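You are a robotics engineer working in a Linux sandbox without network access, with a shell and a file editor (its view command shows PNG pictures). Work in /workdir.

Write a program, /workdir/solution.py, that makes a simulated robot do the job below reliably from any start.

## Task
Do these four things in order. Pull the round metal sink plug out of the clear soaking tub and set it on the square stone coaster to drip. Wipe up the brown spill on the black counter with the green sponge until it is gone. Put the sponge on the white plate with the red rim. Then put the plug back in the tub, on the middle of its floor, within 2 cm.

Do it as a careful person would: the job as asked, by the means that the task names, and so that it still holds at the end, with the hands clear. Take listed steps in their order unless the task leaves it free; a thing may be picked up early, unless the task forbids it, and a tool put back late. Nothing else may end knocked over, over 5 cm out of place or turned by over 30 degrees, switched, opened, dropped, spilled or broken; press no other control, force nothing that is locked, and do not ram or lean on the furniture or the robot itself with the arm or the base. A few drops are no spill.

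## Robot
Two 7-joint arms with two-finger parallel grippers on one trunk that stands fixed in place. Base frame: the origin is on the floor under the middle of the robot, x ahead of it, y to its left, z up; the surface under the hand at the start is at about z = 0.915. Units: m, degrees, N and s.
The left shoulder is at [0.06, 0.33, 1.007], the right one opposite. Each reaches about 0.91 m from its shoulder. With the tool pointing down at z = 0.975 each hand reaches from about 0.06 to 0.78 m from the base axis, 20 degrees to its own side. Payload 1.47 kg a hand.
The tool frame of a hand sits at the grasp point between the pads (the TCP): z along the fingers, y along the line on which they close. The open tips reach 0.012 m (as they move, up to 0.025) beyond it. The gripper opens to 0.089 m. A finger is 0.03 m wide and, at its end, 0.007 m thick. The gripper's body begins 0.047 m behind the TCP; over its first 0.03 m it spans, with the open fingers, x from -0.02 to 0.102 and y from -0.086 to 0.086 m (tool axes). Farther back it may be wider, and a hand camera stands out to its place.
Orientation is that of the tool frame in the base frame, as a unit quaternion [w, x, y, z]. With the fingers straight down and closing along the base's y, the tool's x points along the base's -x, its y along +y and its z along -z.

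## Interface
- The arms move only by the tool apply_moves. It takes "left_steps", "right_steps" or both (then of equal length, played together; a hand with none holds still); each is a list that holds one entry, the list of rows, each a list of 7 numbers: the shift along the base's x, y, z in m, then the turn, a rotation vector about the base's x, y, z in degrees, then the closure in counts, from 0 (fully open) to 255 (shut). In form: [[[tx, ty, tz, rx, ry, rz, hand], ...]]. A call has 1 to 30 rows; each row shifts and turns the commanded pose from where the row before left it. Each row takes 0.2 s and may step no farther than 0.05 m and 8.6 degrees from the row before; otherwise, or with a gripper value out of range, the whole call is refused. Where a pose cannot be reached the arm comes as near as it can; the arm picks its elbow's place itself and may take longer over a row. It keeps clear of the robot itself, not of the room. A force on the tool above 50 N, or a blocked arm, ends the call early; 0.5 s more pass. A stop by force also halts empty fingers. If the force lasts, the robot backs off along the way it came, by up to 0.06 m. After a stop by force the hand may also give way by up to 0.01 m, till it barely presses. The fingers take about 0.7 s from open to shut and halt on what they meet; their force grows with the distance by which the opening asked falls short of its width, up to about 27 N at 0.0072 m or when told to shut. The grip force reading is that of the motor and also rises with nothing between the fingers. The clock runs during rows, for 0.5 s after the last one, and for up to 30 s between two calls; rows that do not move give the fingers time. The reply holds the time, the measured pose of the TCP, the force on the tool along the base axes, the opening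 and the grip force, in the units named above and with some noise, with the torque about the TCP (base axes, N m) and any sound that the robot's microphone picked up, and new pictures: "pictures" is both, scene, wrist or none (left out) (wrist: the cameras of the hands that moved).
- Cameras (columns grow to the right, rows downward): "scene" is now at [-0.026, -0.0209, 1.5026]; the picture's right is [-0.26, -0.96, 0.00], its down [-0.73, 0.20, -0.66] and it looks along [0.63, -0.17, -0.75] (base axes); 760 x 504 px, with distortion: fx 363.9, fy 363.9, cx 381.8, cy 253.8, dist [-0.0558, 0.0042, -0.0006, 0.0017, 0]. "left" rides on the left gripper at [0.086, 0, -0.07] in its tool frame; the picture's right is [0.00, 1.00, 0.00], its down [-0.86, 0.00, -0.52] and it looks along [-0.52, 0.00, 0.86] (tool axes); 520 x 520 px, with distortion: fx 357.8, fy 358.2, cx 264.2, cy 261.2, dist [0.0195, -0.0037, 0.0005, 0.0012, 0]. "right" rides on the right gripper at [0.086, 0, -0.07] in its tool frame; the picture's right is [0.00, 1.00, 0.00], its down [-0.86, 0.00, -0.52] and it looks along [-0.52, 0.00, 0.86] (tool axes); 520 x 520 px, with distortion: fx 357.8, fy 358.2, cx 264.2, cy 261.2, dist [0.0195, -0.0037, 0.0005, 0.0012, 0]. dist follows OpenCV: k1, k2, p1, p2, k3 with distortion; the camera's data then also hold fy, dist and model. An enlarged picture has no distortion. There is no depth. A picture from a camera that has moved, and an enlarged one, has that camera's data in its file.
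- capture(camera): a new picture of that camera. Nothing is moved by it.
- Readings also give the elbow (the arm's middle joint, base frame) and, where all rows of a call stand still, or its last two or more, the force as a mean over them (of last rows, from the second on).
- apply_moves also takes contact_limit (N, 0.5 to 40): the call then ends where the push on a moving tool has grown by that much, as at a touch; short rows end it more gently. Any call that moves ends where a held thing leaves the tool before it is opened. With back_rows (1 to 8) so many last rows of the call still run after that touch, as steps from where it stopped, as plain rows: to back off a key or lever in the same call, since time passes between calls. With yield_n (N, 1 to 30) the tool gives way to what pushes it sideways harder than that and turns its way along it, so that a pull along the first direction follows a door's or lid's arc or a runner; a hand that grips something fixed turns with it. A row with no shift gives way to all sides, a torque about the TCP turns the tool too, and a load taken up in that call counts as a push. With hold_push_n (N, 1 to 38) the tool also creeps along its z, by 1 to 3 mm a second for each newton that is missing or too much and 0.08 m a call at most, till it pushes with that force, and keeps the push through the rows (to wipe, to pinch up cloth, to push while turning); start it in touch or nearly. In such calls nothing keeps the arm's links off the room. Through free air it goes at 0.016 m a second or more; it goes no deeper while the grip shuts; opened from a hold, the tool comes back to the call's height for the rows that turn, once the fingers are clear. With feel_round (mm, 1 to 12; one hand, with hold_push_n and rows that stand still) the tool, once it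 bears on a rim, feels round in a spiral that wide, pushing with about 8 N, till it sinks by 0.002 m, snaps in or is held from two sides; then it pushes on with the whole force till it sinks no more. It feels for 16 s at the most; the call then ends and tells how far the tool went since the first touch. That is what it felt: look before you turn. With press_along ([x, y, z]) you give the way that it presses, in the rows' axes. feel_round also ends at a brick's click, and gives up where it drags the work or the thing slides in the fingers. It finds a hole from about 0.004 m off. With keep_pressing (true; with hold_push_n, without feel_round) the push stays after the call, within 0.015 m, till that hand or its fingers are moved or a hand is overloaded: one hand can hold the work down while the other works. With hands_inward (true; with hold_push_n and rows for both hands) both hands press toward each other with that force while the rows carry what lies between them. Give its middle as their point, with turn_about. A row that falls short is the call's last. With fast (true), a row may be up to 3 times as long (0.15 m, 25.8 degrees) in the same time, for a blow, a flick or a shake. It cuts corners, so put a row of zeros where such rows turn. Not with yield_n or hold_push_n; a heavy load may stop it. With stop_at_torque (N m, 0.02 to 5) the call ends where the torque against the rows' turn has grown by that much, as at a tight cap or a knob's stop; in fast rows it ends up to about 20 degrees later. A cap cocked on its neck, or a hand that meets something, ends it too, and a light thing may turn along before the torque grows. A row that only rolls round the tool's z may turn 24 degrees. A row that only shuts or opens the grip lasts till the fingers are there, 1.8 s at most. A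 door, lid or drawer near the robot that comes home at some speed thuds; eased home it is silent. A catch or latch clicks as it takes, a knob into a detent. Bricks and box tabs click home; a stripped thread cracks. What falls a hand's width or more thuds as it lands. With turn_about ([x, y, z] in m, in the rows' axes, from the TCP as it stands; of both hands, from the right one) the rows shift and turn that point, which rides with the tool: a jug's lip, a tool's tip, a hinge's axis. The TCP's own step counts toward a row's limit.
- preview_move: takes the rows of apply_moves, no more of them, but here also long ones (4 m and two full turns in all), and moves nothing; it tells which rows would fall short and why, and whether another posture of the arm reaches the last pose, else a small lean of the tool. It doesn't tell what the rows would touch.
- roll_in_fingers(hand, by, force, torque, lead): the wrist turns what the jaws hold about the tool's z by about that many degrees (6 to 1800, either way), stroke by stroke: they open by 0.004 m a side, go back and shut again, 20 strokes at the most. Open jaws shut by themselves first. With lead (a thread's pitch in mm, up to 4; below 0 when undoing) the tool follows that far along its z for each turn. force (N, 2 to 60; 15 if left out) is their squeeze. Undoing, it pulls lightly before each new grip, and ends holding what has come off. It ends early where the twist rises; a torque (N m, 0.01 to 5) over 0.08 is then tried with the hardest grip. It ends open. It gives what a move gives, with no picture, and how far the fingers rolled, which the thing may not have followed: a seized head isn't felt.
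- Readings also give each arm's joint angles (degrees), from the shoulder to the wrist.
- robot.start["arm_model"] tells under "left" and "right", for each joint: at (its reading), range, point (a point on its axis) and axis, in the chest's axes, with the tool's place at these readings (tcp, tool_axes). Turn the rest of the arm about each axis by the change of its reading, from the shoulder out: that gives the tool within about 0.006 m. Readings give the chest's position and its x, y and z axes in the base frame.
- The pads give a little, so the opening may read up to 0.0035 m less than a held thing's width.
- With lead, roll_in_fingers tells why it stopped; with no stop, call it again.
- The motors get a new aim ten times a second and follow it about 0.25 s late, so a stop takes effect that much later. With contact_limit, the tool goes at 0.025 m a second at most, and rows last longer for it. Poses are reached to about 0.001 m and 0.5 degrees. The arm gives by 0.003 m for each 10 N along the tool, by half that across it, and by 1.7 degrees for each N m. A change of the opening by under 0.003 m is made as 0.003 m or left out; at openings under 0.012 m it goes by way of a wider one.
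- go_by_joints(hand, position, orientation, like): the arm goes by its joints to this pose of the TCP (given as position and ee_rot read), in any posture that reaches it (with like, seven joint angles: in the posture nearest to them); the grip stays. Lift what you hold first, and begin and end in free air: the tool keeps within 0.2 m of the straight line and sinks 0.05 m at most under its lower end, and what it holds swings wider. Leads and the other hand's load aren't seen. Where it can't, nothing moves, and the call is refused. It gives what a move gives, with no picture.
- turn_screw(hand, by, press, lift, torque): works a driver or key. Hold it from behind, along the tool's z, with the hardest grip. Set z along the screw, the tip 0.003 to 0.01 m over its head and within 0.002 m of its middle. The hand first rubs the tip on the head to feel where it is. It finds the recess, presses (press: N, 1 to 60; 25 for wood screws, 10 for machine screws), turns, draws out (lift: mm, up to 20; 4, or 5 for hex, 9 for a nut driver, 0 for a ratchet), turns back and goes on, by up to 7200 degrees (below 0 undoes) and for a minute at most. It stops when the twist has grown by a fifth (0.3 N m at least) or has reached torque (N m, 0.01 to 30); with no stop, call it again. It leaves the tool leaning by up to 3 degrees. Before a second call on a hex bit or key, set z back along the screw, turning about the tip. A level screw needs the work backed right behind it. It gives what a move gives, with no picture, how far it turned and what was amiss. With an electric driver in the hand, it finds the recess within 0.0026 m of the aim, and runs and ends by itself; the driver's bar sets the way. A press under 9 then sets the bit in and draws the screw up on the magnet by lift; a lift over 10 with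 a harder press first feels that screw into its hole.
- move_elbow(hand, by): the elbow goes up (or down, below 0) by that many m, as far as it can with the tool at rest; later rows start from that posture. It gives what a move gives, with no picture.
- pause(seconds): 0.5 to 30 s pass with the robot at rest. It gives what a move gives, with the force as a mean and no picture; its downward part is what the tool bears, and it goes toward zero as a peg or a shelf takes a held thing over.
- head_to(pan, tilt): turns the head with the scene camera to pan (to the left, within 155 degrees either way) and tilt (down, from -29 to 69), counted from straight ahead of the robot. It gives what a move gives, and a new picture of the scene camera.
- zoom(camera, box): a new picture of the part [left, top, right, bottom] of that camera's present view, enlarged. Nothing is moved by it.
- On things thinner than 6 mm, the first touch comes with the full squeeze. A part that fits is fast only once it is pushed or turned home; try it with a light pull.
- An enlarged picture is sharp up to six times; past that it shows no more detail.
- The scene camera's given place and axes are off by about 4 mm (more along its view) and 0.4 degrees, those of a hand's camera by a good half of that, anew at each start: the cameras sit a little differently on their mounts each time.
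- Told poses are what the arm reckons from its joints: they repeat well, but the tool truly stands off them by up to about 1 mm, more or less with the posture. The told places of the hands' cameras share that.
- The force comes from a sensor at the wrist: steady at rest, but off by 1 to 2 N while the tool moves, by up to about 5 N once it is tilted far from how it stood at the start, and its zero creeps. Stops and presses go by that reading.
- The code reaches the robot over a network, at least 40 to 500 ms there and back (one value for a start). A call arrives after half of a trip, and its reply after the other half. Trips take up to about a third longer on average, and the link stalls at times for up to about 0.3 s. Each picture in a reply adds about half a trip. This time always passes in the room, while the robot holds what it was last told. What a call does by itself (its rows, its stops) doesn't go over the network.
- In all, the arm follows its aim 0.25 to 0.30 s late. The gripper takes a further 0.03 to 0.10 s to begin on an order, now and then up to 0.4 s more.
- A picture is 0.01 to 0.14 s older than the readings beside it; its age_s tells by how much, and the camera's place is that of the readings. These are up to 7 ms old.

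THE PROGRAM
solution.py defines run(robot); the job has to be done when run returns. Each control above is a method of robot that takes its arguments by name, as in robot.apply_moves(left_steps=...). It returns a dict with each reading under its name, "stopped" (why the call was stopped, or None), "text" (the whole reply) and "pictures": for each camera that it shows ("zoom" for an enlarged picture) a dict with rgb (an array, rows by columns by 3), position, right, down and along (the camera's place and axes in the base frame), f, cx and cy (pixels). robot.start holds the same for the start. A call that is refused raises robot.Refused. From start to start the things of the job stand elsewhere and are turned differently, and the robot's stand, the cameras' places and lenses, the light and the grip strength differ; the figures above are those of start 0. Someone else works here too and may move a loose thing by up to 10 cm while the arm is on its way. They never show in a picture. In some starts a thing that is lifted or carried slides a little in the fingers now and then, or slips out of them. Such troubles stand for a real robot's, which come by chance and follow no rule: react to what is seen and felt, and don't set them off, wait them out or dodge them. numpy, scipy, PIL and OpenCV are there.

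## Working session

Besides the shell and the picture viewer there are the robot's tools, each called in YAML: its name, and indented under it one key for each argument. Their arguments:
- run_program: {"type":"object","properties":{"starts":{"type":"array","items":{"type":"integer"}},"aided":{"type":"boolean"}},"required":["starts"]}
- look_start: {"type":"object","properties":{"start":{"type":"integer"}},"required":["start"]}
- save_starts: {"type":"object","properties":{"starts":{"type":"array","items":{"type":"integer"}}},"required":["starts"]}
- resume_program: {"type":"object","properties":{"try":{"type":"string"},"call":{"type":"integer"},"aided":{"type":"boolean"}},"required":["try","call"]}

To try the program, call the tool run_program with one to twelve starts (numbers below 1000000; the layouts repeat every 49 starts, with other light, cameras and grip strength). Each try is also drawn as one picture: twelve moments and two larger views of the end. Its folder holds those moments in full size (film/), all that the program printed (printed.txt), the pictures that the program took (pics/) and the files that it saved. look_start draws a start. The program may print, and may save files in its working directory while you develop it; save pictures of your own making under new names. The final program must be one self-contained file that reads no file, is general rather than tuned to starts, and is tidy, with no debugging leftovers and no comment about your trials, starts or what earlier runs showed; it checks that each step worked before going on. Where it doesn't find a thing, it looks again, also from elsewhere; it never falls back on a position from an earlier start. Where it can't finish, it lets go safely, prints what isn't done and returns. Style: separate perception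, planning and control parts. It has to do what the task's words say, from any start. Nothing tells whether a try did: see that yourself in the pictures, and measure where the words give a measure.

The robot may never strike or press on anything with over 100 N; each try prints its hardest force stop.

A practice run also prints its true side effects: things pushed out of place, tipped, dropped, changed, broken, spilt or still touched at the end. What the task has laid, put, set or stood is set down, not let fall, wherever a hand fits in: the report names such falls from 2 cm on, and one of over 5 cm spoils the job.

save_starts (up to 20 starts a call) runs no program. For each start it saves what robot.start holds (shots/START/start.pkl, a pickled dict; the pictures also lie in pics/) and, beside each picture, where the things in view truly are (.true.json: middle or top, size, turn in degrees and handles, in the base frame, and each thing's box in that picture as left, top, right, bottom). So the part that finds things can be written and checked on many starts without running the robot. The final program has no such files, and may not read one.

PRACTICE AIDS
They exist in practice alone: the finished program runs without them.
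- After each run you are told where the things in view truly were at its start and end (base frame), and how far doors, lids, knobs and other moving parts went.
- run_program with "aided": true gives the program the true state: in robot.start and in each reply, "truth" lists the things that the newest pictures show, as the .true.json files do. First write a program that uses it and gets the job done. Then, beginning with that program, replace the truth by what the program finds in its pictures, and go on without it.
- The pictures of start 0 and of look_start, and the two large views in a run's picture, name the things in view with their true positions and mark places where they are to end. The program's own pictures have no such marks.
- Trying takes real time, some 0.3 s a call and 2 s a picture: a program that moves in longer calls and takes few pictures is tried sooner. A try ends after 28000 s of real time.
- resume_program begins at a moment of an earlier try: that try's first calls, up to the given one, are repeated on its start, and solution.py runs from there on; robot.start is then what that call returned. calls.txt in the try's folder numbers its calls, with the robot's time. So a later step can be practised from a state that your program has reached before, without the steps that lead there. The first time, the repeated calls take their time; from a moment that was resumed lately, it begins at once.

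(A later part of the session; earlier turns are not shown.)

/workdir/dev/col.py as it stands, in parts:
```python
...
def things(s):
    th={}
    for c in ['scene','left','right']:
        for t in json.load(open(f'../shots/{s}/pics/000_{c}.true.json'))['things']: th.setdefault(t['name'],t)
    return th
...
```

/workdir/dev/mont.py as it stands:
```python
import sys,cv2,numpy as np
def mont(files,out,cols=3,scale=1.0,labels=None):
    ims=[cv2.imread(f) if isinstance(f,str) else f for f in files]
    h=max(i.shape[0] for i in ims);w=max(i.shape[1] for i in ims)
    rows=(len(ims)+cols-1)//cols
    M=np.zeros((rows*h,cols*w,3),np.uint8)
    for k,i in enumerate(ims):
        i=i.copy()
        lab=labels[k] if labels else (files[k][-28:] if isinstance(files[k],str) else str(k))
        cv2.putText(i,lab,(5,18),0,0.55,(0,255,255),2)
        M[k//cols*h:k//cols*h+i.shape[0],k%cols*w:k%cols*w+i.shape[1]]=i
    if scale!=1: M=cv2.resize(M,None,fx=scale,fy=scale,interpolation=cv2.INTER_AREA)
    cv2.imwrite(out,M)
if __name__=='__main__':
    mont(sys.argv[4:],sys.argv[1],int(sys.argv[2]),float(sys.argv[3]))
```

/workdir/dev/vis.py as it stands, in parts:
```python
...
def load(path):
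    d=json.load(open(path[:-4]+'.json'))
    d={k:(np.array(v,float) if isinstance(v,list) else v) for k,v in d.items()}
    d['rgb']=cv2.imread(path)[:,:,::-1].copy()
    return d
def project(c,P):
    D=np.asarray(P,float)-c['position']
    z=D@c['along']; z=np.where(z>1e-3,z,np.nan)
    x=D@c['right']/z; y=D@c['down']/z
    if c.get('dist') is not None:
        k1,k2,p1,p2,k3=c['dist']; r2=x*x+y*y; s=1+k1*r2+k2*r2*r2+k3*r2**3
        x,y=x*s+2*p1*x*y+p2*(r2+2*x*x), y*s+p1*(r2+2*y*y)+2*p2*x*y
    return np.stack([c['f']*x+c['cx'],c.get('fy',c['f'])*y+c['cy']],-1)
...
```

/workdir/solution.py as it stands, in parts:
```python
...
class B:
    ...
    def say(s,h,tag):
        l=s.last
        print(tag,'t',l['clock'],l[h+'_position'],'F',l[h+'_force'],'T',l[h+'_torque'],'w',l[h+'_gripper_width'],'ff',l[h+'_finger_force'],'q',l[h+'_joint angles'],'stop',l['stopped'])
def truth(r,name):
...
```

View /workdir/dev/m1.png

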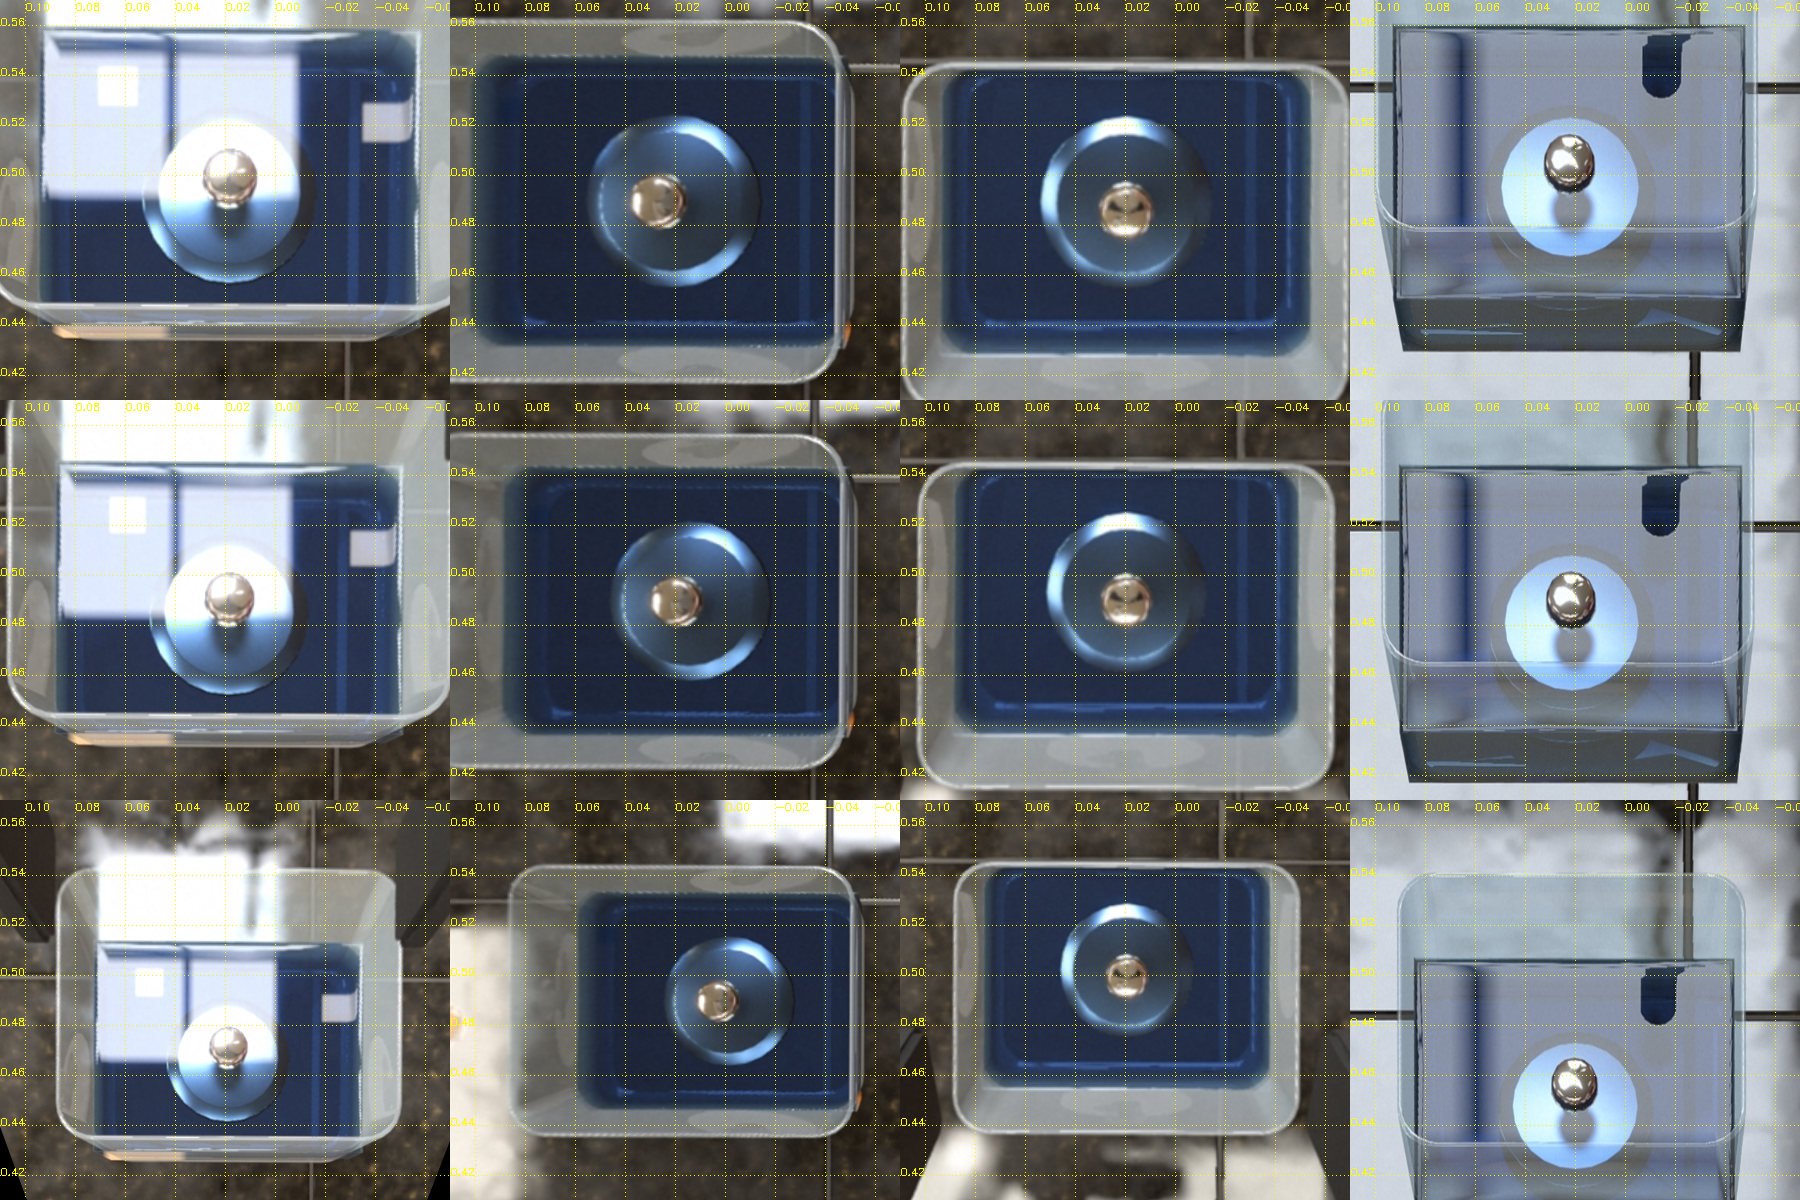

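```bash
mkdir -p /workdir/src; cd /workdir/src; cat > p0_head.py <<'E'
"""Plug onto the coaster, wipe up the spill, sponge onto the plate, plug back into the tub.

Perception: pictures are flattened onto horizontal planes and matched with shape models.
Planning:   hand poses within reach, low carrying routes, wiping strokes that spare the neighbours.
Control:    guarded moves, and the four steps, each checked and repeated where it did not work.
"""
from collections import namedtuple
from dataclasses import dataclass, field, replace

import cv2
import numpy as np
from scipy import ndimage, sparse
from scipy.sparse.csgraph import dijkstra
from scipy.spatial.transform import Rotation

COUNTER_Z = 0.915
WORK_LOW, WORK_HIGH = (0.10, -0.62), (0.98, 0.52)

# Sizes of the things (m); heights count from the thing's own foot.
PLUG_RADIUS, PLUG_HEIGHT, KNOB_RADIUS, KNOB_HEIGHT = 0.034, 0.027, 0.0105, 0.021
TUB_SIZE, TUB_HEIGHT, TUB_FLOOR = (0.140, 0.110), 0.060, 0.004
COASTER_SIZE, COASTER_HEIGHT = (0.096, 0.096), 0.009
SPONGE_SIZE, SPONGE_HEIGHT = (0.096, 0.060), 0.030
PLATE_RADIUS, PLATE_HEIGHT, PLATE_FLOOR = 0.095, 0.020, 0.006


def unit(degrees):
    return np.array([np.cos(np.radians(degrees)), np.sin(np.radians(degrees))])


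def turned(points, degrees):
    c, s = unit(degrees)
    return np.asarray(points, float) @ np.array([[c, s], [-s, c]])


def bearing(vector):
    return np.degrees(np.arctan2(vector[1], vector[0]))


def distance(a, b):
    return float(np.linalg.norm(np.asarray(a)[:2] - np.asarray(b)[:2]))


def ramp(value, zero, one):
    return np.clip((value - zero) / (one - zero), 0.0, 1.0)


E
cat > p1_perc.py <<'E'
# ======================================================================================
# Perception
# ======================================================================================

class Chart:
    """A raster over the counter: rows run along x, columns along y."""

    def __init__(self, low, high, cell):
        self.low, self.cell = np.array(low, float), cell
        axes = [np.arange(a, b + cell / 2, cell) for a, b in zip(low, high)]
        self.xy = np.stack(np.meshgrid(*axes, indexing="ij"), axis=-1)
        self.shape = self.xy.shape[:2]

    @classmethod
    def around(cls, centre, half, cell):
        half = np.ceil(half / cell) * cell
        return cls(np.asarray(centre) - half, np.asarray(centre) + half, cell)

    def index(self, xy):
        cells = np.round((np.asarray(xy) - self.low) / self.cell).astype(int)
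        cells = np.clip(cells, 0, np.array(self.shape) - 1)
        return cells[..., 0], cells[..., 1]

    def gap_to(self, mask):
        """Distance from each cell to the nearest cell of the mask."""
        if not mask.any():
            return np.full(self.shape, np.inf)
        return ndimage.distance_transform_edt(~mask) * self.cell


class View:
    """One picture with its camera; `blockers` are convex point sets that hide what lies behind."""

    def __init__(self, picture, blockers=()):
        self.camera = picture
        self.position = np.asarray(picture["position"], float)
        self.rgb = np.asarray(picture["rgb"], np.float32)
        self.clear = np.ones(self.rgb.shape[:2], np.float32)
        for points in blockers:
            pixels = project(picture, points, distort=False)
            pixels = np.clip(pixels[np.isfinite(pixels).all(axis=1)], -2e4, 2e4)
            if len(pixels) > 2:
                cv2.fillConvexPoly(self.clear, cv2.convexHull(pixels.astype(np.int32)), 0.0)

    def flatten(self, chart, z):
        """The picture as it falls on the level plane at z, and which cells it shows."""
        points = np.dstack([chart.xy, np.full(chart.shape, z)])
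        pixels = np.nan_to_num(project(self.camera, points), nan=-9.0).astype(np.float32)
        middle = points[chart.shape[0] // 2, chart.shape[1] // 2]
        pixels_per_cell = chart.cell * self.camera["f"] / np.linalg.norm(middle - self.position)
        rgb = cv2.GaussianBlur(self.rgb, (0, 0), max(0.5, 0.35 * pixels_per_cell))
        flat = cv2.remap(rgb, pixels, None, cv2.INTER_LINEAR, borderMode=cv2.BORDER_REPLICATE)
        return flat, cv2.remap(self.clear, pixels, None, cv2.INTER_LINEAR) > 0.99


def project(camera, points, distort=True):
    """Pixels of base-frame points; NaN for those behind the camera."""
    offset = np.asarray(points, float) - np.asarray(camera["position"])
    depth = offset @ np.asarray(camera["along"])
    depth = np.where(depth > 0.005, depth, np.nan)
    x = offset @ np.asarray(camera["right"]) / depth
    y = offset @ np.asarray(camera["down"]) / depth
    if distort and camera.get("dist") is not None:
        k1, k2, p1, p2, k3 = camera["dist"]
        r2 = x * x + y * y
        gain = np.where(r2 < 3.0, 1 + k1 * r2 + k2 * r2 ** 2 + k3 * r2 ** 3, np.nan)
        x, y = (x * gain + 2 * p1 * x * y + p2 * (r2 + 2 * x * x),
                y * gain + 2 * p2 * x * y + p1 * (r2 + 2 * y * y))
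    return np.stack([camera["f"] * x + camera["cx"],
                     camera.get("fy", camera["f"]) * y + camera["cy"]], axis=-1)


# ---- Colours: each gives 0..1 for how well a cell fits ----

def warmth(rgb):
    """Saturation toward red, and hue from red (0) to yellow (1)."""
    r, g, b = np.moveaxis(rgb, -1, 0)
    return (r - b) / (r + 1), (g - b) / np.maximum(r - b, 1)


def green(rgb):
    r, g, b = np.moveaxis(rgb, -1, 0)
    return ramp((g - np.maximum(r, b)) / (g + 1), 0.05, 0.14) * ramp(g, 40, 60)


def red(rgb):
    saturation, hue = warmth(rgb)
    return ramp(saturation, 0.15, 0.30) * ramp(hue, 0.36, 0.24) * ramp(rgb[..., 0], 55, 80)


def white(rgb):
    return ramp(rgb.min(axis=-1), 90, 130) * ramp(warmth(rgb)[0], 0.42, 0.33)


def tan(rgb):
    saturation, hue = warmth(rgb)
    return (ramp(saturation, 0.12, 0.22) * ramp(saturation, 0.60, 0.50)
            * ramp(hue, 0.28, 0.38) * ramp(rgb[..., 0], 100, 140))


def brown(rgb):
    saturation, hue = warmth(rgb)
    return (ramp(saturation, 0.12, 0.24) * ramp(hue, 0.25, 0.35) * ramp(hue, 0.95, 0.80)
            * ramp(rgb[..., 0] - rgb[..., 2], 25, 45))


def blue(rgb):
    r, g, b = np.moveaxis(rgb, -1, 0)
    return ramp((b - r) / (b + 15), 0.02, 0.25) * ramp(b - g, -2, 6)


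def edge_field(rgb):
    """Edge direction as a doubled angle, so that dark-on-light and light-on-dark count alike."""
    level = cv2.GaussianBlur(np.log(rgb + 25), (0, 0), 0.8)
    dx, dy = np.gradient(level, axis=(0, 1))
    xx, yy, xy = (dx * dx).sum(-1), (dy * dy).sum(-1), (dx * dy).sum(-1)
    strength = xx + yy + 0.05 ** 2
    return (xx - yy) / strength, 2 * xy / strength


# ---- Shapes, as signed distances (negative inside) ----

def disc(radius):
    return lambda p: np.linalg.norm(p, axis=-1) - radius


def box(size, corner=0.0):
    def signed(p):
        q = np.abs(p) - (np.asarray(size) / 2 - corner)
        return np.linalg.norm(np.maximum(q, 0), axis=-1) + np.minimum(q.max(axis=-1), 0) - corner
    return signed


Edge = namedtuple("Edge", "weight shape height")
Tint = namedtuple("Tint", "weight shape heights colour inner outer")  # colour within a band of the shape
Model = namedtuple("Model", "outline height radius symmetry least features")

MODELS = {
    "plug": Model(disc(PLUG_RADIUS), PLUG_HEIGHT, 0.04, 0, 0.40, [
        Edge(0.35, disc(PLUG_RADIUS), 0.003),
        Edge(0.30, disc(0.0273), 0.0055),
        Edge(0.35, disc(KNOB_RADIUS), 0.019)]),
    "tub": Model(box(TUB_SIZE, 0.01), TUB_HEIGHT, 0.10, 180, 0.35, [
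        Edge(0.35, box((0.138, 0.108), 0.016), 0.059),
        Edge(0.30, box((0.134, 0.104), 0.004), 0.023),
        Edge(0.10, box((0.136, 0.106), 0.004), 0.0),
        Tint(0.25, box((0.134, 0.104)), (0.023,), blue, -0.02, -0.002),
        Tint(-0.25, box((0.134, 0.104)), (0.002, 0.055), blue, 0.006, 0.016)]),
    "coaster": Model(box(COASTER_SIZE), COASTER_HEIGHT, 0.09, 90, 0.50, [
        Edge(0.50, box(COASTER_SIZE), COASTER_HEIGHT),
        Tint(0.50, box(COASTER_SIZE), (COASTER_HEIGHT,), tan, -0.012, -0.002),
        Tint(-0.50, box(COASTER_SIZE), (0.0, COASTER_HEIGHT), tan, 0.003, 0.013)]),
    "sponge": Model(box(SPONGE_SIZE, 0.005), SPONGE_HEIGHT, 0.08, 180, 0.55, [
        Tint(0.50, box(SPONGE_SIZE, 0.005), (0.012, 0.027), green, -0.05, -0.001),
        Tint(0.50, box(SPONGE_SIZE, 0.005), (0.012, 0.027), green, -0.008, -0.001),
        Tint(-1.0, box(SPONGE_SIZE, 0.005), (0.012, 0.027), green, 0.001, 0.010)]),
    "plate": Model(disc(PLATE_RADIUS), PLATE_HEIGHT, 0.11, 0, 0.50, [
        Edge(0.30, disc(PLATE_RADIUS), 0.019),
        Tint(0.40, disc(0.085), (0.017,), red, -0.003, 0.003),
        Tint(0.30, disc(0.070), (0.012,), white, -0.008, 0.003),
        Tint(-0.40, disc(0.070), (0.012,), red, -0.008, 0.003)]),
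}


@dataclass
class Thing:
    name: str
    xy: np.ndarray
    yaw: float       # of the long side
    foot: float      # z of what it stands on
    score: float

    def gap(self, points):
        """Distance of points from its outline, negative inside."""
        return MODELS[self.name].outline(turned(np.asarray(points) - self.xy, -self.yaw))


def feature_layers(view, chart, feature, foot):
    """What a view holds for one feature: its evidence layers, and where they are valid."""
    if isinstance(feature, Edge):
        rgb, seen = view.flatten(chart, foot + feature.height)
        seen = ndimage.binary_erosion(seen, iterations=2)
        return [layer * seen for layer in edge_field(rgb)], seen
    flats = [view.flatten(chart, foot + height) for height in feature.heights]
    seen = np.all([seen for _, seen in flats], axis=0)
    return [np.min([feature.colour(rgb) for rgb, _ in flats], axis=0) * seen], seen


def feature_kernels(feature, radius, yaw, cell):
    """The kernels to go with a feature's layers, and the feature's own weighting of cells."""
    signed = feature.shape(turned(Chart.around((0, 0), radius, cell).xy, -yaw))
    if isinstance(feature, Tint):
        cover = ramp(signed - feature.inner, -cell / 2, cell / 2) * ramp(feature.outer - signed, -cell / 2, cell / 2)
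        cover /= cover.sum()
        return [cover], cover
    cover = ramp(np.abs(signed), cell, 0)
    cover /= cover.sum()
    dx, dy = np.gradient(signed)
    normal = 2 * np.arctan2(dy, dx)
    return [cover * np.cos(normal), cover * np.sin(normal)], cover


def correlate(layer, kernel):
    return cv2.filter2D(layer.astype(np.float32), -1, kernel.astype(np.float32), borderType=cv2.BORDER_CONSTANT)


def best_match(view, name, foot, low, high, cell, yaws):
    model = MODELS[name]
    chart = Chart(np.asarray(low) - model.radius, np.asarray(high) + model.radius, cell)
    outside = ((chart.xy < low) | (chart.xy > high)).any(axis=-1)
    evidence = [feature_layers(view, chart, feature, foot) for feature in model.features]
    best = None
    for yaw in yaws:
        score = np.zeros(chart.shape)
        for feature, (layers, seen) in zip(model.features, evidence):
            kernels, cover = feature_kernels(feature, model.radius, yaw, cell)
            fit = sum(correlate(layer, kernel) for layer, kernel in zip(layers, kernels))
            score += feature.weight * fit / np.maximum(correlate(seen, cover), 0.55)
        score[outside] = -1
        peak = np.unravel_index(score.argmax(), chart.shape)
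        if best is None or score[peak] > best.score:
            best = Thing(name, chart.xy[peak], yaw, foot, float(score[peak]))
    return best


def find(view, name, near=None, within=0.13, foot=COUNTER_Z):
    """The thing as the view shows it, near a place or anywhere on the counter, or None."""
    model = MODELS[name]
    low, high = (WORK_LOW, WORK_HIGH) if near is None else (near - within, near + within)
    cell = 0.0015 if name == "plug" else 0.003
    rough = best_match(view, name, foot, low, high, cell, np.arange(0, max(model.symmetry, 1), 7.5))
    yaws = rough.yaw + np.arange(-6, 6.1, 1.5) if model.symmetry else [0.0]
    fine = best_match(view, name, foot, rough.xy - 0.008, rough.xy + 0.008, cell / 2, yaws)
    fine.score = max(fine.score, rough.score)
    return fine if fine.score >= model.least else None
E
cd ../dev; cat > build.sh <<'E'
#!/bin/bash
cd /workdir; cat src/p[0-9]_*.py > dev/prog.py
E
chmod +x build.sh; ./build.sh; cat > t_scene.py <<'E'
import prog as P, numpy as np, time, sys
from vis import load
from col import things
N={'plug':'plug','tub':'soak tub','coaster':'travertine coaster','sponge':'green sponge','plate':'side plate'}
for k in P.MODELS: P.MODELS[k]=P.MODELS[k]._replace(least=-1)
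for s in range(30):
    th=things(s); v=P.View(load(f'../shots/{s}/pics/000_scene.png')); line='%2d'%s; t=time.time()
    for n,tn in N.items():
        T=th.get(tn) or th['plug']; c=np.array((T.get('centre') or T.get('top'))[:2])
        f=P.find(v,n,foot=0.919 if n=='plug' else 0.915); d=(f.xy-c)*1000; sym=P.MODELS[n].symmetry
        dy=((f.yaw-T.get('yaw',90)+sym/2)%sym-sym/2) if sym else 0
        line+=' | %s %.2f %4.0f %4.0f %3.0f%s'%(n[:3],f.score,*d,dy,'!' if np.hypot(*d)>14 else ' ')
    print(line,'%.1fs'%(time.time()-t))
E
python3 t_scene.py
```

```text
 0 | plu 0.58   11    6   0  | tub 0.66    3    7   0  | coa 0.85   -1    3  -1  | spo 0.66    6    8   0  | pla 0.81    1    3   0  6.6s
 1 | plu 0.53   17    6   0! | tub 0.66    9    7   0  | coa 0.86    4    5   1  | spo 0.61   17    8   0! | pla 0.72   11    2   0  6.5s
 2 | plu 0.51    3    2   0  | tub 0.68   -4    3   0  | coa 0.86   -5    1  -2  | spo 0.64   -1    2   0  | pla 0.87   -3    5   0  6.5s
 3 | plu 0.53    4   -1   0  | tub 0.66   -4   -3   0  | coa 0.94   -2   -0  -0  | spo 0.75    1   -1   0  | pla 0.83   -4    2   0  6.5s
 4 | plu 0.59    2    3   0  | tub 0.44   -1    1   0  | coa 0.89   -3    2   1  | spo 0.26  102 -218  88! | pla 0.85   -0    3   0  6.5s
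 5 | plu 0.44   -0   -5   0  | tub 0.48   -2   -2   0  | coa 0.72   -3   -5  -1  | spo 0.65  -15   -5   0! | pla 0.76   -2   -2   0  6.5s
 6 | plu 0.51    5    7   0  | tub 0.38    5    5   0  | coa 0.78    2    7  -0  | spo 0.67   -9  -12  86! | pla 0.82    2    9   0  6.7s
 7 | plu 0.52    3    0   0  | tub 0.45   -1   -0   0  | coa 0.90   -0   -1   0  | spo 0.71    0    1   0  | pla 0.87    2    3   0  6.2s
 8 | plu 0.56   16    0   0! | tub 0.58    9   -2   0  | coa 0.91    1   -2  -0  | spo 0.66   11    2   0  | pla 0.77    3   -3   0  6.3s
 9 | plu 0.47  196 -437   0! | tub 0.51  -14   -1   0! | coa 0.98  -11    0   0  | spo 0.68  -13   -3   0  | pla 0.94  -11    2   0  6.4s
10 | plu 0.58   11   -6   0  | tub 0.63    4  -10   0  | coa 0.83    3   -7   0  | spo 0.60    9   -7   0  | pla 0.82    4   -5   0  6.3s
11 | plu 0.48   -1   -5   0  | tub 0.51  -24   -4   0! | coa 0.94   -2   -5   0  | spo 0.67  -16   15 -80! | pla 0.86    1   -5   0  6.2s
12 | plu 0.51    8    2   0  | tub 0.44   -3  -15  88! | coa 0.87    2    2  -1  | spo 0.65   15    5   0! | pla 0.78    5    1   0  6.1s
13 | plu 0.42  196 -443   0! | tub 0.41    2   -3   0  | coa 0.84   -1   -1  -1  | spo 0.66    4   -2   0  | pla 0.84   -1    0   0  5.9s
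14 | plu 0.43    9   -1   0  | tub 0.43    9   -2   0  | coa 0.86    4   -2   0  | spo 0.67   17    2   0! | pla 0.77    4    1   0  5.9s
15 | plu 0.47   13    4   0! | tub 0.42   12    2   0  | coa 0.93    6    5   1  | spo 0.56   25   11   0! | pla 0.74   12    2   0  6.1s
16 | plu 0.49   12    8   0! | tub 0.58    8    7   0  | coa 0.91   -3    9   0  | spo 0.59   15   14   0! | pla 0.73    3    3   0  5.8s
17 | plu 0.44    4    0   0  | tub 0.54    1   -2   0  | coa 0.85   -1   -1   0  | spo 0.56   -5  -11 -69  | pla 0.83    2   -0   0  5.8s
18 | plu 0.57   19    5   0! | tub 0.70   12    6  -2  | coa 0.90    7    5  -0  | spo 0.64   21    8   0! | pla 0.72   10    0   0  6.0s
19 | plu 0.53    5   -3   0  | tub 0.62   -3   -2   0  | coa 0.87   -5   -2  -2  | spo 0.62  -15  -11   2! | pla 0.82   -3   -1   0  5.9s
20 | plu 0.47   10    5   0  | tub 0.54    8    3   0  | coa 0.86    5    5  -0  | spo 0.64   -4    7   0  | pla 0.85    5    4   0  6.0s
21 | plu 0.46   13   -1   0  | tub 0.58    6   -1   0  | coa 0.81    4   -0   0  | spo 0.61   18    0   0! | pla 0.74    6    0   0  6.0s
22 | plu 0.49    6   -2   0  | tub 0.44    6   -3   0  | coa 0.88    2   -2  -1  | spo 0.64   -9   -2   0  | pla 0.79    1   -1   0  6.1s
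23 | plu 0.46   14   -6   0! | tub 0.59    6   -8   2  | coa 0.85    3   -4   1  | spo 0.16   -6  -26  86! | pla 0.80    6   -3   0  5.6s
24 | plu 0.43  164 -405   0! | tub 0.45    1   -0   0  | coa 0.83   -1   -2   0  | spo 0.70    3   -1   0  | pla 0.86    1   -1   0  5.5s
25 | plu 0.42  175 -405   0! | tub 0.56    9   -1   0  | coa 0.96    1    2   0  | spo 0.60   15    6   0! | pla 0.76    8   -3   0  5.7s
26 | plu 0.45   -2    2   0  | tub 0.47   -2   -0   0  | coa 0.87   -2    0   0  | spo 0.68   -1    2   0  | pla 0.88   -1    6   0  5.7s
27 | plu 0.44  170 -481   0! | tub 0.50    4   -4   0  | coa 0.98    1   -4   0  | spo 0.68    9   -8   0  | pla 0.82    2   -3   0  5.9s
28 | plu 0.59   13   -0   0  | tub 0.62   -9   -2   0  | coa 0.92    9   -0  -0  | spo 0.65   21    5   0! | pla 0.80    8   -1   0  6.1s
29 | plu 0.48    5    6   0  | tub 0.37    1    5   0  | coa 0.83   -2    7   0  | spo 0.65    7   11   0  | pla 0.75    2    2   0  6.1s
```

```bash
cd /workdir/src; python3 - <<'E'
s=open('p1_perc.py').read()
s=s.replace("(0.012, 0.027)","(0.006, 0.028)").replace("ramp(g, 40, 60)","ramp(g, 28, 45)")
s=s.replace('PLUG_HEIGHT, 0.04, 0, 0.40','PLUG_HEIGHT, 0.04, 0, 0.50').replace('0.10, 180, 0.35','0.10, 180, 0.30')
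s+='''

def regions(mask):
    labels, count = ndimage.label(mask)
    return [labels == k for k in range(1, count + 1)]


def covered_by(view, chart, things, margin):
    """Cells of the counter that the things stand on or hide from this view."""
    covered = np.zeros(chart.shape, bool)
    for thing in things:
        top = thing.foot + MODELS[thing.name].height
        for z in np.linspace(COUNTER_Z, top, 6):
            share = (z - COUNTER_Z) / (view.position[2] - COUNTER_Z)
            covered |= thing.gap(chart.xy + share * (view.position[:2] - chart.xy)) < margin
    return covered


def find_spill(view, chart, things):
    """Points of the largest brown puddle that lies free on the counter, or None."""
    rgb, seen = view.flatten(chart, COUNTER_Z)
    wet = (brown(rgb) > 0.5) & seen & ~covered_by(view, chart, things, 0.008)
    wet = ndimage.binary_fill_holes(ndimage.binary_closing(wet))
    saturation, hue = warmth(rgb)
    best, best_fit = None, 0.0
    for region in regions(ndimage.binary_opening(wet, iterations=max(1, round(0.003 / chart.cell)))):
        points = chart.xy[region]
        area = len(points) * chart.cell ** 2
        if not 0.001 < area < 0.02 or np.ptp(points, axis=0).max() > 0.2:
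            continue
        gap = chart.gap_to(region)
        around = (gap > 0.008) & (gap < 0.03) & seen & ~covered_by(view, chart, things, 0.008)
        alone = np.mean((rgb[around][:, 0] < 60) | (saturation[around] < 0.2)) if around.any() else 0.0
        fit = (alone ** 2 * ramp(area, 0.0, 0.004) * ramp(abs(np.median(hue[region]) - 0.48), 0.22, 0.08)
               * ramp(np.percentile(saturation[region], 90), 0.1, 0.45) * ramp(np.median(rgb[region][:, 0]), 70, 110))
        if fit > max(best_fit, 0.2):
            best, best_fit = points, fit
    return best


def browner(rgb, other, valid):
    """Cells that are browner in one picture than in another of the same view, exposure aside."""
    rgb, other = (cv2.GaussianBlur(picture, (0, 0), 1.5) for picture in (rgb, other))
    tint = rgb[..., 0] - rgb[..., 2]
    level = other.mean(axis=-1) / 255
    terms = np.dstack([other[..., 0] - other[..., 2], level, level ** 2, level ** 3, np.ones_like(level)])
    alike = valid
    for _ in range(4):
        excess = tint - terms @ np.linalg.lstsq(terms[alike], tint[alike], rcond=None)[0]
        spread = 1.5 * np.median(np.abs(excess[alike]))
        alike = valid & (np.abs(excess) <= 3 * spread)
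    return ndimage.binary_opening(valid & (excess > max(2.0, 5 * spread)))


@dataclass
class Terrain:
    """The counter: how far each cell lies inside its edge, and where unnamed things stand."""
    chart: Chart
    inside: np.ndarray
    clutter: np.ndarray


def map_terrain(view, things, spill):
    chart = Chart(WORK_LOW, WORK_HIGH, 0.005)
    rgb, seen = view.flatten(chart, COUNTER_Z)
    saturation = warmth(rgb)[0]
    level = rgb.max(axis=-1)
    plate = next(thing for thing in things if thing.name == "plate")
    cream = np.median(saturation[plate.gap(chart.xy) < -0.03])
    dark = (level < 85) & (np.ptp(rgb, axis=-1) < 24)
    glare = (saturation < cream - 0.02) & (green(rgb) < 0.5)
    known = covered_by(view, chart, things, 0.012)
    known[chart.index(spill)] = True
    bare = ndimage.binary_opening((dark | glare) & seen, iterations=2)
    bare = max(regions(bare), key=np.sum)
    counter = np.zeros(chart.shape, np.uint8)
    cv2.fillConvexPoly(counter, cv2.convexHull(np.argwhere(bare)[:, ::-1].astype(np.int32)), 1)
    inside = chart.gap_to(counter == 0)
    clutter = ~(dark | glare | known) & seen & (inside > 0.03)
    clutter = ndimage.binary_opening(ndimage.binary_closing(clutter), iterations=2)
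    return Terrain(chart, inside, clutter)


'''
open('p1_perc.py','w').write(s)
E
cat > p2_plan.py <<'E'
# ======================================================================================
# Planning
# ======================================================================================

SHOULDER = {"left": np.array([0.06, 0.33, 1.007]), "right": np.array([0.06, -0.33, 1.007])}
WRIST_BACK, WRIST_ASIDE = 0.247, 0.076     # place of the wrist's middle from the TCP
SPAN_LEAST, SPAN_MOST = 0.29, 0.638        # easy range from shoulder to wrist
LEAN_MOST = 36.0
FULL_OPENING, FINGER_HALF_WIDTH = 0.0888, 0.015
CLUTTER_HEIGHT = 0.07
FADE_LENGTH = 0.055                        # rubbing this far leaves a third of a film


@dataclass
class Pose:
    """`facing` is the bearing of the hand's camera side; `lean` (degrees, x and y) tips the fingers from plumb."""
    position: np.ndarray
    facing: float
    lean: np.ndarray = field(default_factory=lambda: np.zeros(2))

    @property
    def axes(self):
        tip = Rotation.from_rotvec([self.lean[1], -self.lean[0], 0], degrees=True)
        return (tip * Rotation.from_euler("xz", [180, self.facing], degrees=True)).as_matrix()

    def to_base(self, points):
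        return np.asarray(points) @ self.axes.T + self.position

    def to_tool(self, points):
        return (np.asarray(points) - self.position) @ self.axes

    def backed(self, by):
        return replace(self, position=self.position - by * self.axes[:, 2])

    def raised(self, by):
        return replace(self, position=self.position + [0, 0, by])

    def toward(self, other, share):
        return Pose(self.position + share * (other.position - self.position),
                    self.facing + share * (other.facing - self.facing),
                    self.lean + share * (other.lean - self.lean))


def outward(hand, xy):
    return bearing(np.asarray(xy)[:2] - SHOULDER[hand][:2])


def nearest_turn(angle, to, period=360.0):
    return to + (angle - to + period / 2) % period - period / 2


def span(hand, pose):
    """Distance from the shoulder to the wrist."""
    along = pose.axes[:, 2]
    arm = pose.position - WRIST_BACK * along - SHOULDER[hand]
    axial = arm @ along
    return np.hypot(axial, np.linalg.norm(arm - axial * along) - WRIST_ASIDE)


def leaned_to_reach(hand, pose):
    """The pose, with the fingers leaning away from the shoulder as far as the reach calls for."""
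    step = 0.5 * unit(outward(hand, pose.position))
    while span(hand, pose) > SPAN_MOST and np.linalg.norm(pose.lean) < LEAN_MOST:
        pose = replace(pose, lean=pose.lean + step)
    return pose


def lean_needed(hand, xy, z):
    return float(np.linalg.norm(leaned_to_reach(hand, Pose(np.array([*xy, z]), 0.0)).lean))


def strain(hand, places, z):
    """How awkward it is for a hand to work at all of these places."""
    lean = max(lean_needed(hand, xy, z) for xy in places)
    nearest = min(span(hand, Pose(np.array([*xy, z]), 0.0, lean * unit(outward(hand, xy)))) for xy in places)
    return lean + 400 * max(0.0, SPAN_LEAST - nearest)


def tip_reach(opening):
    """How far the fingertips stand beyond the TCP."""
    return np.interp(opening, [0.0, 0.02, 0.033, 0.047, 0.061, 0.075, 0.089],
                     [0.0245, 0.025, 0.0246, 0.0232, 0.0204, 0.017, 0.012])


def finger_points(opening):
    """Convex outlines of the two fingers, in tool axes."""
    inner, tip = opening / 2 - 0.002, tip_reach(opening) + 0.002
    profile = [(inner, tip), (inner + 0.013, tip), (inner, -0.05), (inner + 0.05, -0.05), (inner + 0.025, -0.005)]
    return [np.array([(x, side * y, z) for x in (-0.018, 0.018) for y, z in profile]) for side in (-1, 1)]


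def prism(xy, low, high):
    return np.array([(*point, z) for point in xy for z in (low, high)])


def plug_grasp(hand, plug, lean):
    """Fingers on both sides of the knob, their tips just clear of the disc."""
    facing = outward(hand, plug.xy)
    pose = Pose(np.array([*plug.xy, plug.foot + KNOB_HEIGHT]), facing, lean * unit(facing))
    cos, sin = unit(lean)
    return pose.backed(tip_reach(0.02) - (KNOB_HEIGHT - 0.0085 - FINGER_HALF_WIDTH * sin) / cos)


def sponge_grasp(hand, sponge):
    """Fingers across the middle of the sponge; leaning only where it lies too far away."""
    facing = nearest_turn(sponge.yaw, outward(hand, sponge.xy), 180.0)
    pose = leaned_to_reach(hand, Pose(np.array([*sponge.xy, sponge.foot + 0.032]), facing))
    tips = [(x, y * (opening / 2 + 0.007), tip_reach(opening)) for opening in (0.045, 0.06, 0.075)
            for x in (-FINGER_HALF_WIDTH, FINGER_HALF_WIDTH) for y in (-1, 1)]
    pose = pose.raised(max(0.0, sponge.foot + 0.002 - pose.to_base(tips)[:, 2].min()))
    back = (pose.position[2] - sponge.foot - SPONGE_HEIGHT / 2) * np.radians(pose.lean)
    return replace(pose, position=pose.position - [*back, 0])


@dataclass
class Load:
    """A thing in a hand, in tool axes."""
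    name: str
    hand: str
    foot: np.ndarray      # middle of its underside
    hull: np.ndarray
    lean: np.ndarray      # the hand's lean, seen from its facing, that keeps the thing level
    radius: float

    @classmethod
    def taken(cls, hand, thing, pose):
        if thing.name == "plug":
            outline, height, radius = [PLUG_RADIUS * unit(a) for a in range(0, 360, 30)], 0.006, PLUG_RADIUS
        else:
            corners = np.array([(1, 1), (1, -1), (-1, -1), (-1, 1)]) * SPONGE_SIZE / 2
            outline, height, radius = turned(corners, thing.yaw), SPONGE_HEIGHT, np.hypot(*SPONGE_SIZE) / 2
        hull = prism(thing.xy + outline, thing.foot, thing.foot + height)
        return cls(thing.name, hand, pose.to_tool([*thing.xy, thing.foot]), pose.to_tool(hull),
                   turned(pose.lean, -pose.facing), radius)

    def place(self, pose):
        """Where the thing is with the hand at this pose, and the z of its lowest point."""
        return pose.to_base(self.foot)[:2], pose.to_base(self.hull)[:, 2].min()

    def pose_at(self, xy, z, facing):
        """The hand's pose that brings the thing over xy, with its lowest point at z."""
        pose = Pose(np.array([*xy, z]), facing, turned(self.lean, facing))
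        for _ in range(3):
            at, lowest = self.place(pose)
            pose = replace(pose, position=pose.position + [*(xy - at), z - lowest])
            pose = leaned_to_reach(self.hand, pose)
        return pose


def support_z(things, xy):
    """Height of what a thing at xy stands on."""
    floors = {"tub": TUB_FLOOR, "coaster": COASTER_HEIGHT, "plate": PLATE_FLOOR}
    under = [floors[t.name] for t in things if t.name in floors and t.gap(xy) < 0]
    return COUNTER_Z + max(under, default=0.0)


def resampled(path, step):
    path = np.asarray(path, float)
    along = np.concatenate([[0], np.cumsum(np.linalg.norm(np.diff(path, axis=0), axis=1))])
    marks = np.linspace(0, along[-1], max(2, int(np.ceil(along[-1] / step)) + 1))
    return np.stack([np.interp(marks, along, column) for column in path.T], axis=-1)


def height_map(terrain, things, radius):
    """For each place of a load of this radius, the top of whatever would be under it."""
    top = np.where(terrain.chart.gap_to(terrain.clutter) < radius, COUNTER_Z + CLUTTER_HEIGHT, COUNTER_Z)
    for thing in things:
        near = thing.gap(terrain.chart.xy) < radius
        top[near] = np.maximum(top[near], thing.foot + MODELS[thing.name].height)
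    return top


def plan_route(terrain, things, radius, start, goal):
    """Points (x, y, z of the load's underside) of a low way that avoids tall things and the counter's edge."""
    chart = terrain.chart
    top = height_map(terrain, things, radius + 0.015)
    roomy = ndimage.uniform_filter(top, 7) - COUNTER_Z
    cost = 1 + 60 * (top - COUNTER_Z + roomy) + 8 * ramp(terrain.inside, 0.10, 0.0)
    number = np.arange(cost.size).reshape(chart.shape)
    links = []
    for di, dj in [(0, 1), (1, -1), (1, 0), (1, 1), (1, 2), (1, -2), (2, 1), (2, -1)]:
        here = number[:-2, 2:-2].ravel()
        there = here + di * chart.shape[1] + dj
        links.append((np.hypot(di, dj) * (cost.flat[here] + cost.flat[there]), here, there))
    weights, heres, theres = map(np.concatenate, zip(*links))
    graph = sparse.csr_matrix((weights, (heres, theres)), shape=(cost.size, cost.size))
    before = dijkstra(graph, False, number[chart.index(goal)], True)[1]
    path, node = [start], before[number[chart.index(start)]]
    while node >= 0:
        path.append(chart.xy.reshape(-1, 2)[node])
        node = before[node]
    path = resampled(path + [goal], 0.005)
    path[1:-1] = ndimage.uniform_filter1d(path, 5, axis=0, mode="nearest")[1:-1]
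    z = np.maximum(top[chart.index(path)] + 0.016, COUNTER_Z + 0.024)
    return np.column_stack([path, ndimage.maximum_filter1d(z, 7, mode="nearest")])


def free_spot(terrain, things, spill, near, hands):
    """The nearest bare place for the sponge where these hands can take it with plumb fingers."""
    chart = terrain.chart
    wet = np.zeros(chart.shape, bool)
    wet[chart.index(spill)] = True
    fit = (height_map(terrain, things, 0.085) <= COUNTER_Z) & (terrain.inside > 0.09) & (chart.gap_to(wet) > 0.06)
    for hand in hands:
        out = np.linalg.norm(chart.xy - SHOULDER[hand][:2], axis=-1)
        fit &= (out > 0.30) & (out < 0.655)
    places = chart.xy[fit]
    return places[np.linalg.norm(places - near, axis=1).argmin()] if len(places) else None


Wipe = namedtuple("Wipe", "facing path left")


def plan_wipe(chart, dirt, low_blocks, tall_blocks, facings):
    """The zigzag, over all facings, that leaves the least of `dirt`; it skirts what is blocked."""
    local = Chart.around((0, 0), 0.08, chart.cell).xy
    points = chart.xy[dirt > 0.05 * dirt.max()]
    best, least = None, np.inf
    for facing in facings:
        sole = box(SPONGE_SIZE)(turned(local, -facing))
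        knuckles = box((0.04, 0.11))(turned(local, -facing))
        barred = (correlate(low_blocks | tall_blocks, sole < 0.001) + correlate(tall_blocks, knuckles < 0)) > 0.5
        if barred.all():
            continue
        nearest = ndimage.distance_transform_edt(barred, return_distances=False, return_indices=True)
        path = zigzag(points, facing)
        if chart.gap_to(barred)[chart.index(path[0])] > chart.gap_to(barred)[chart.index(path[-1])]:
            path = path[::-1]
        for _ in range(5):
            path = resampled(path, 0.004)
            cells = chart.index(path)
            path = np.where(barred[cells][:, None], chart.xy[nearest[0][cells], nearest[1][cells]], path)
        travel = np.zeros(chart.shape)
        np.add.at(travel, chart.index(path[1:]), np.linalg.norm(np.diff(path, axis=0), axis=1))
        left = dirt * np.exp(-correlate(travel, sole < -0.003) / FADE_LENGTH)
        badness = left.sum() + 0.002 * dirt.sum() * abs(facing - facings[0]) / 90
        if badness < least:
            best, least = Wipe(facing, path, left), badness
    return best


def zigzag(points, facing):
    """Overlapping lanes along the sponge's length that cover the points."""
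    along, across = turned(points, -facing).T
    low, high = across.min() + 0.008, across.max() - 0.008
    middle = (low + high) / 2
    half = max((high - low) / 2, 0.008)
    path = []
    for k, lane in enumerate(np.linspace(middle - half, middle + half, int(np.ceil(2 * half / 0.022)) + 1)):
        under = along[np.abs(across - lane) < SPONGE_SIZE[1] / 2]
        if len(under):
            ends = [(under.min() - 0.012, lane), (under.max() + 0.012, lane)]
            path += ends[::-1] if k % 2 else ends
    return turned(path, facing)


E
cat > p3_ctrl.py <<'E'
# ======================================================================================
# Control
# ======================================================================================

TRAVEL_Z = 1.05                 # an empty hand passes over everything at this height
PARKED = {"left": Pose(np.array([0.20, 0.58, 1.23]), 0.0), "right": Pose(np.array([0.20, -0.60, 1.23]), 0.0)}
PLUG_OPENING, SPONGE_GRIP = 0.044, 0.040
WIPE_FORCE = 6.0
ATTEMPTS, WIPE_ROUNDS = 8, 8


class Setback(Exception):
    """Something went wrong that a fresh look and another attempt may put right."""


class Lost(Setback):
    """A thing is not where it was thought to be."""

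    def __init__(self, name):
        super().__init__(f"the {name} is not where it was last seen")
        self.name = name


class Stuck(Exception):
    """The job cannot go on."""


class Arms:
    """Turns poses into rows, and keeps the newest readings."""

    def __init__(self, robot):
        self.robot = robot
        self.readings = robot.start
        self.closure = {"left": 0, "right": 0}

    def read(self, hand, name):
        return self.readings[f"{hand}_{name}"]

    def pose(self, hand):
        position = np.array(self.read(hand, "position"))
        w, x, y, z = self.read(hand, "ee_rot")
        axes = Rotation.from_quat([x, y, z, w]).as_matrix()
        along = axes[:, 2]
        lean = unit(bearing(along)) * np.degrees(np.arctan2(np.hypot(*along[:2]), -along[2]))
        side = Pose(position, 0.0, lean).axes.T @ axes[:, 0]
        twist = self.read(hand, "joint angles")[6] * (1 if hand == "left" else -1)
        return Pose(position, nearest_turn(-bearing(side), outward(hand, position) + twist), lean)

    def rows(self, hand, poses, step, least=1):
        rows, last = [], self.pose(hand)
        for goal in poses:
            turn = abs(goal.facing - last.facing) + np.linalg.norm(goal.lean - last.lean)
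            count = int(np.ceil(max(np.linalg.norm(goal.position - last.position) / step, turn / 8.0, least)))
            stages = [last.toward(goal, k / count) for k in range(count + 1)]
            for a, b in zip(stages, stages[1:]):
                spin = Rotation.from_matrix(b.axes @ a.axes.T).as_rotvec(degrees=True)
                rows.append([*(b.position - a.position).tolist(), *spin.tolist(), self.closure[hand]])
            last = goal
        return rows

    def play(self, rows, **options):
        """Runs the rows of one or both hands; returns why they were stopped, or None."""
        for first in range(0, max(map(len, rows.values())), 30):
            steps = {f"{hand}_steps": [rows[hand][first:first + 30]] for hand in rows}
            self.readings = self.robot.apply_moves(**steps, **options)
            if self.readings["stopped"]:
                break
        return self.readings["stopped"]

    def move(self, hand, poses, step=0.04):
        """A move through free air."""
        stopped = self.play({hand: self.rows(hand, poses, step)})
        if stopped or np.linalg.norm(self.pose(hand).position - poses[-1].position) > 0.012:
            raise Setback(f"the {hand} hand did not arrive: {stopped or 'out of reach'}")

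    def feel(self, hand, pose, force):
        """A slow move that ends at a touch; returns how far it fell short of the pose."""
        self.play({hand: self.rows(hand, [pose], 0.003)}, contact_limit=force)
        return float(np.linalg.norm(self.pose(hand).position - pose.position))

    def rub(self, hand, poses, force):
        """Follows the poses' x and y while pressing down; returns why it was stopped, or None."""
        rows = [[row[0], row[1], 0, 0, 0, 0, row[6]] for row in self.rows(hand, poses, 0.05)]
        return self.play({hand: rows}, hold_push_n=force)

    def aim_fingers(self, hand, opening):
        self.closure[hand] = int(round(255 * np.clip(1 - opening / FULL_OPENING, 0, 1)))

    def grip(self, hand, opening):
        self.aim_fingers(hand, opening)
        self.play({hand: [[0, 0, 0, 0, 0, 0, self.closure[hand]]] * 2})

    def travel(self, hand, goal):
        """Takes an empty hand to the goal, over the top of everything."""
        here = self.pose(hand)
        way = [goal]
        if distance(here.position, goal.position) > 0.04 or abs(here.facing - goal.facing) > 20:
            ends = [end.backed(max(0.0, TRAVEL_Z - end.position[2]) / -end.axes[2, 2]) for end in (here, goal)]
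            way = ends + way
        self.move(hand, [leaned_to_reach(hand, pose) for pose in way])

    def is_parked(self, hand):
        return np.linalg.norm(self.pose(hand).position - PARKED[hand].position) < 0.02

    def park(self, hand):
        if not self.is_parked(hand):
            here = self.pose(hand)
            lifted = leaned_to_reach(hand, here.backed(max(0.0, 1.12 - here.position[2])))
            self.move(hand, [lifted, PARKED[hand]])

    def park_both(self):
        """Swings both hands apart at once, from the poses that they start in."""
        count = max(len(self.rows(hand, [PARKED[hand]], 0.04)) for hand in PARKED)
        self.play({hand: self.rows(hand, [PARKED[hand]], 0.04, count) for hand in PARKED})


class Cameras:
    """Takes views, with the robot's own parts and its load marked as blockers."""

    def __init__(self, robot, arms):
        self.robot, self.arms = robot, arms
        self.pictures = dict(robot.start["pictures"])
        self.mounts = {}
        for hand in SHOULDER:
            pose, picture = arms.pose(hand), self.pictures[hand]
            self.mounts[hand] = {key: np.asarray(picture[key]) @ pose.axes for key in ("right", "down", "along")}
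            self.mounts[hand]["position"] = pose.to_tool(picture["position"])

    def turn_head(self, pan, tilt):
        self.pictures["scene"] = self.robot.head_to(pan=pan, tilt=tilt)["pictures"]["scene"]

    def blockers(self, camera, load):
        found = []
        for hand in SHOULDER:
            pose = self.arms.pose(hand)
            found += [pose.to_base(finger) for finger in finger_points(self.arms.read(hand, "gripper_width"))]
            if load and load.hand == hand:
                found.append(pose.to_base(load.foot + 1.15 * (load.hull - load.foot)))
            if camera == "scene":
                joints = [SHOULDER[hand], np.array(self.arms.read(hand, "elbow")),
                          pose.backed(WRIST_BACK).position, pose.backed(0.08).position]
                ball = 0.085 * np.vstack([np.eye(3), -np.eye(3)])
                found += [np.vstack([a + ball, b + ball]) for a, b in zip(joints, joints[1:])]
        return found

    def whole(self, camera, load=None):
        return View(self.robot.capture(camera=camera)["pictures"][camera], self.blockers(camera, load))

    def close_up(self, camera, xy, half, load=None, shift=(0.0, 0.0)):
        """An enlarged view of the counter round xy; `shift` corrects the camera's stated place."""
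        lens = dict(self.pictures[camera])
        if camera in self.mounts:
            pose = self.arms.pose(camera)
            lens.update({key: pose.axes @ axis for key, axis in self.mounts[camera].items()})
            lens["position"] += pose.position
        ring = [np.asarray(xy) + half * unit(angle) for angle in range(0, 360, 30)]
        pixels = project(lens, prism(ring, COUNTER_Z, COUNTER_Z + 0.04), distort=False)
        size = np.array(lens["rgb"].shape[1::-1])
        pixels = np.clip(pixels[np.isfinite(pixels).all(axis=1)], 0, size)
        if len(pixels) == 0 or np.ptp(pixels, axis=0).min() < 20:
            return self.whole(camera, load)
        frame = [int(edge) for edge in (*pixels.min(axis=0), *pixels.max(axis=0))]
        picture = dict(self.robot.zoom(camera=camera, box=frame)["pictures"]["zoom"])
        picture["position"] = np.asarray(picture["position"]) + [*shift, 0.0]
        return View(picture, self.blockers(camera, load))


def vantage(hand, xy, height):
    """A pose from which the hand's camera looks straight down on xy, where there is least glare."""
    facing = outward(hand, xy)
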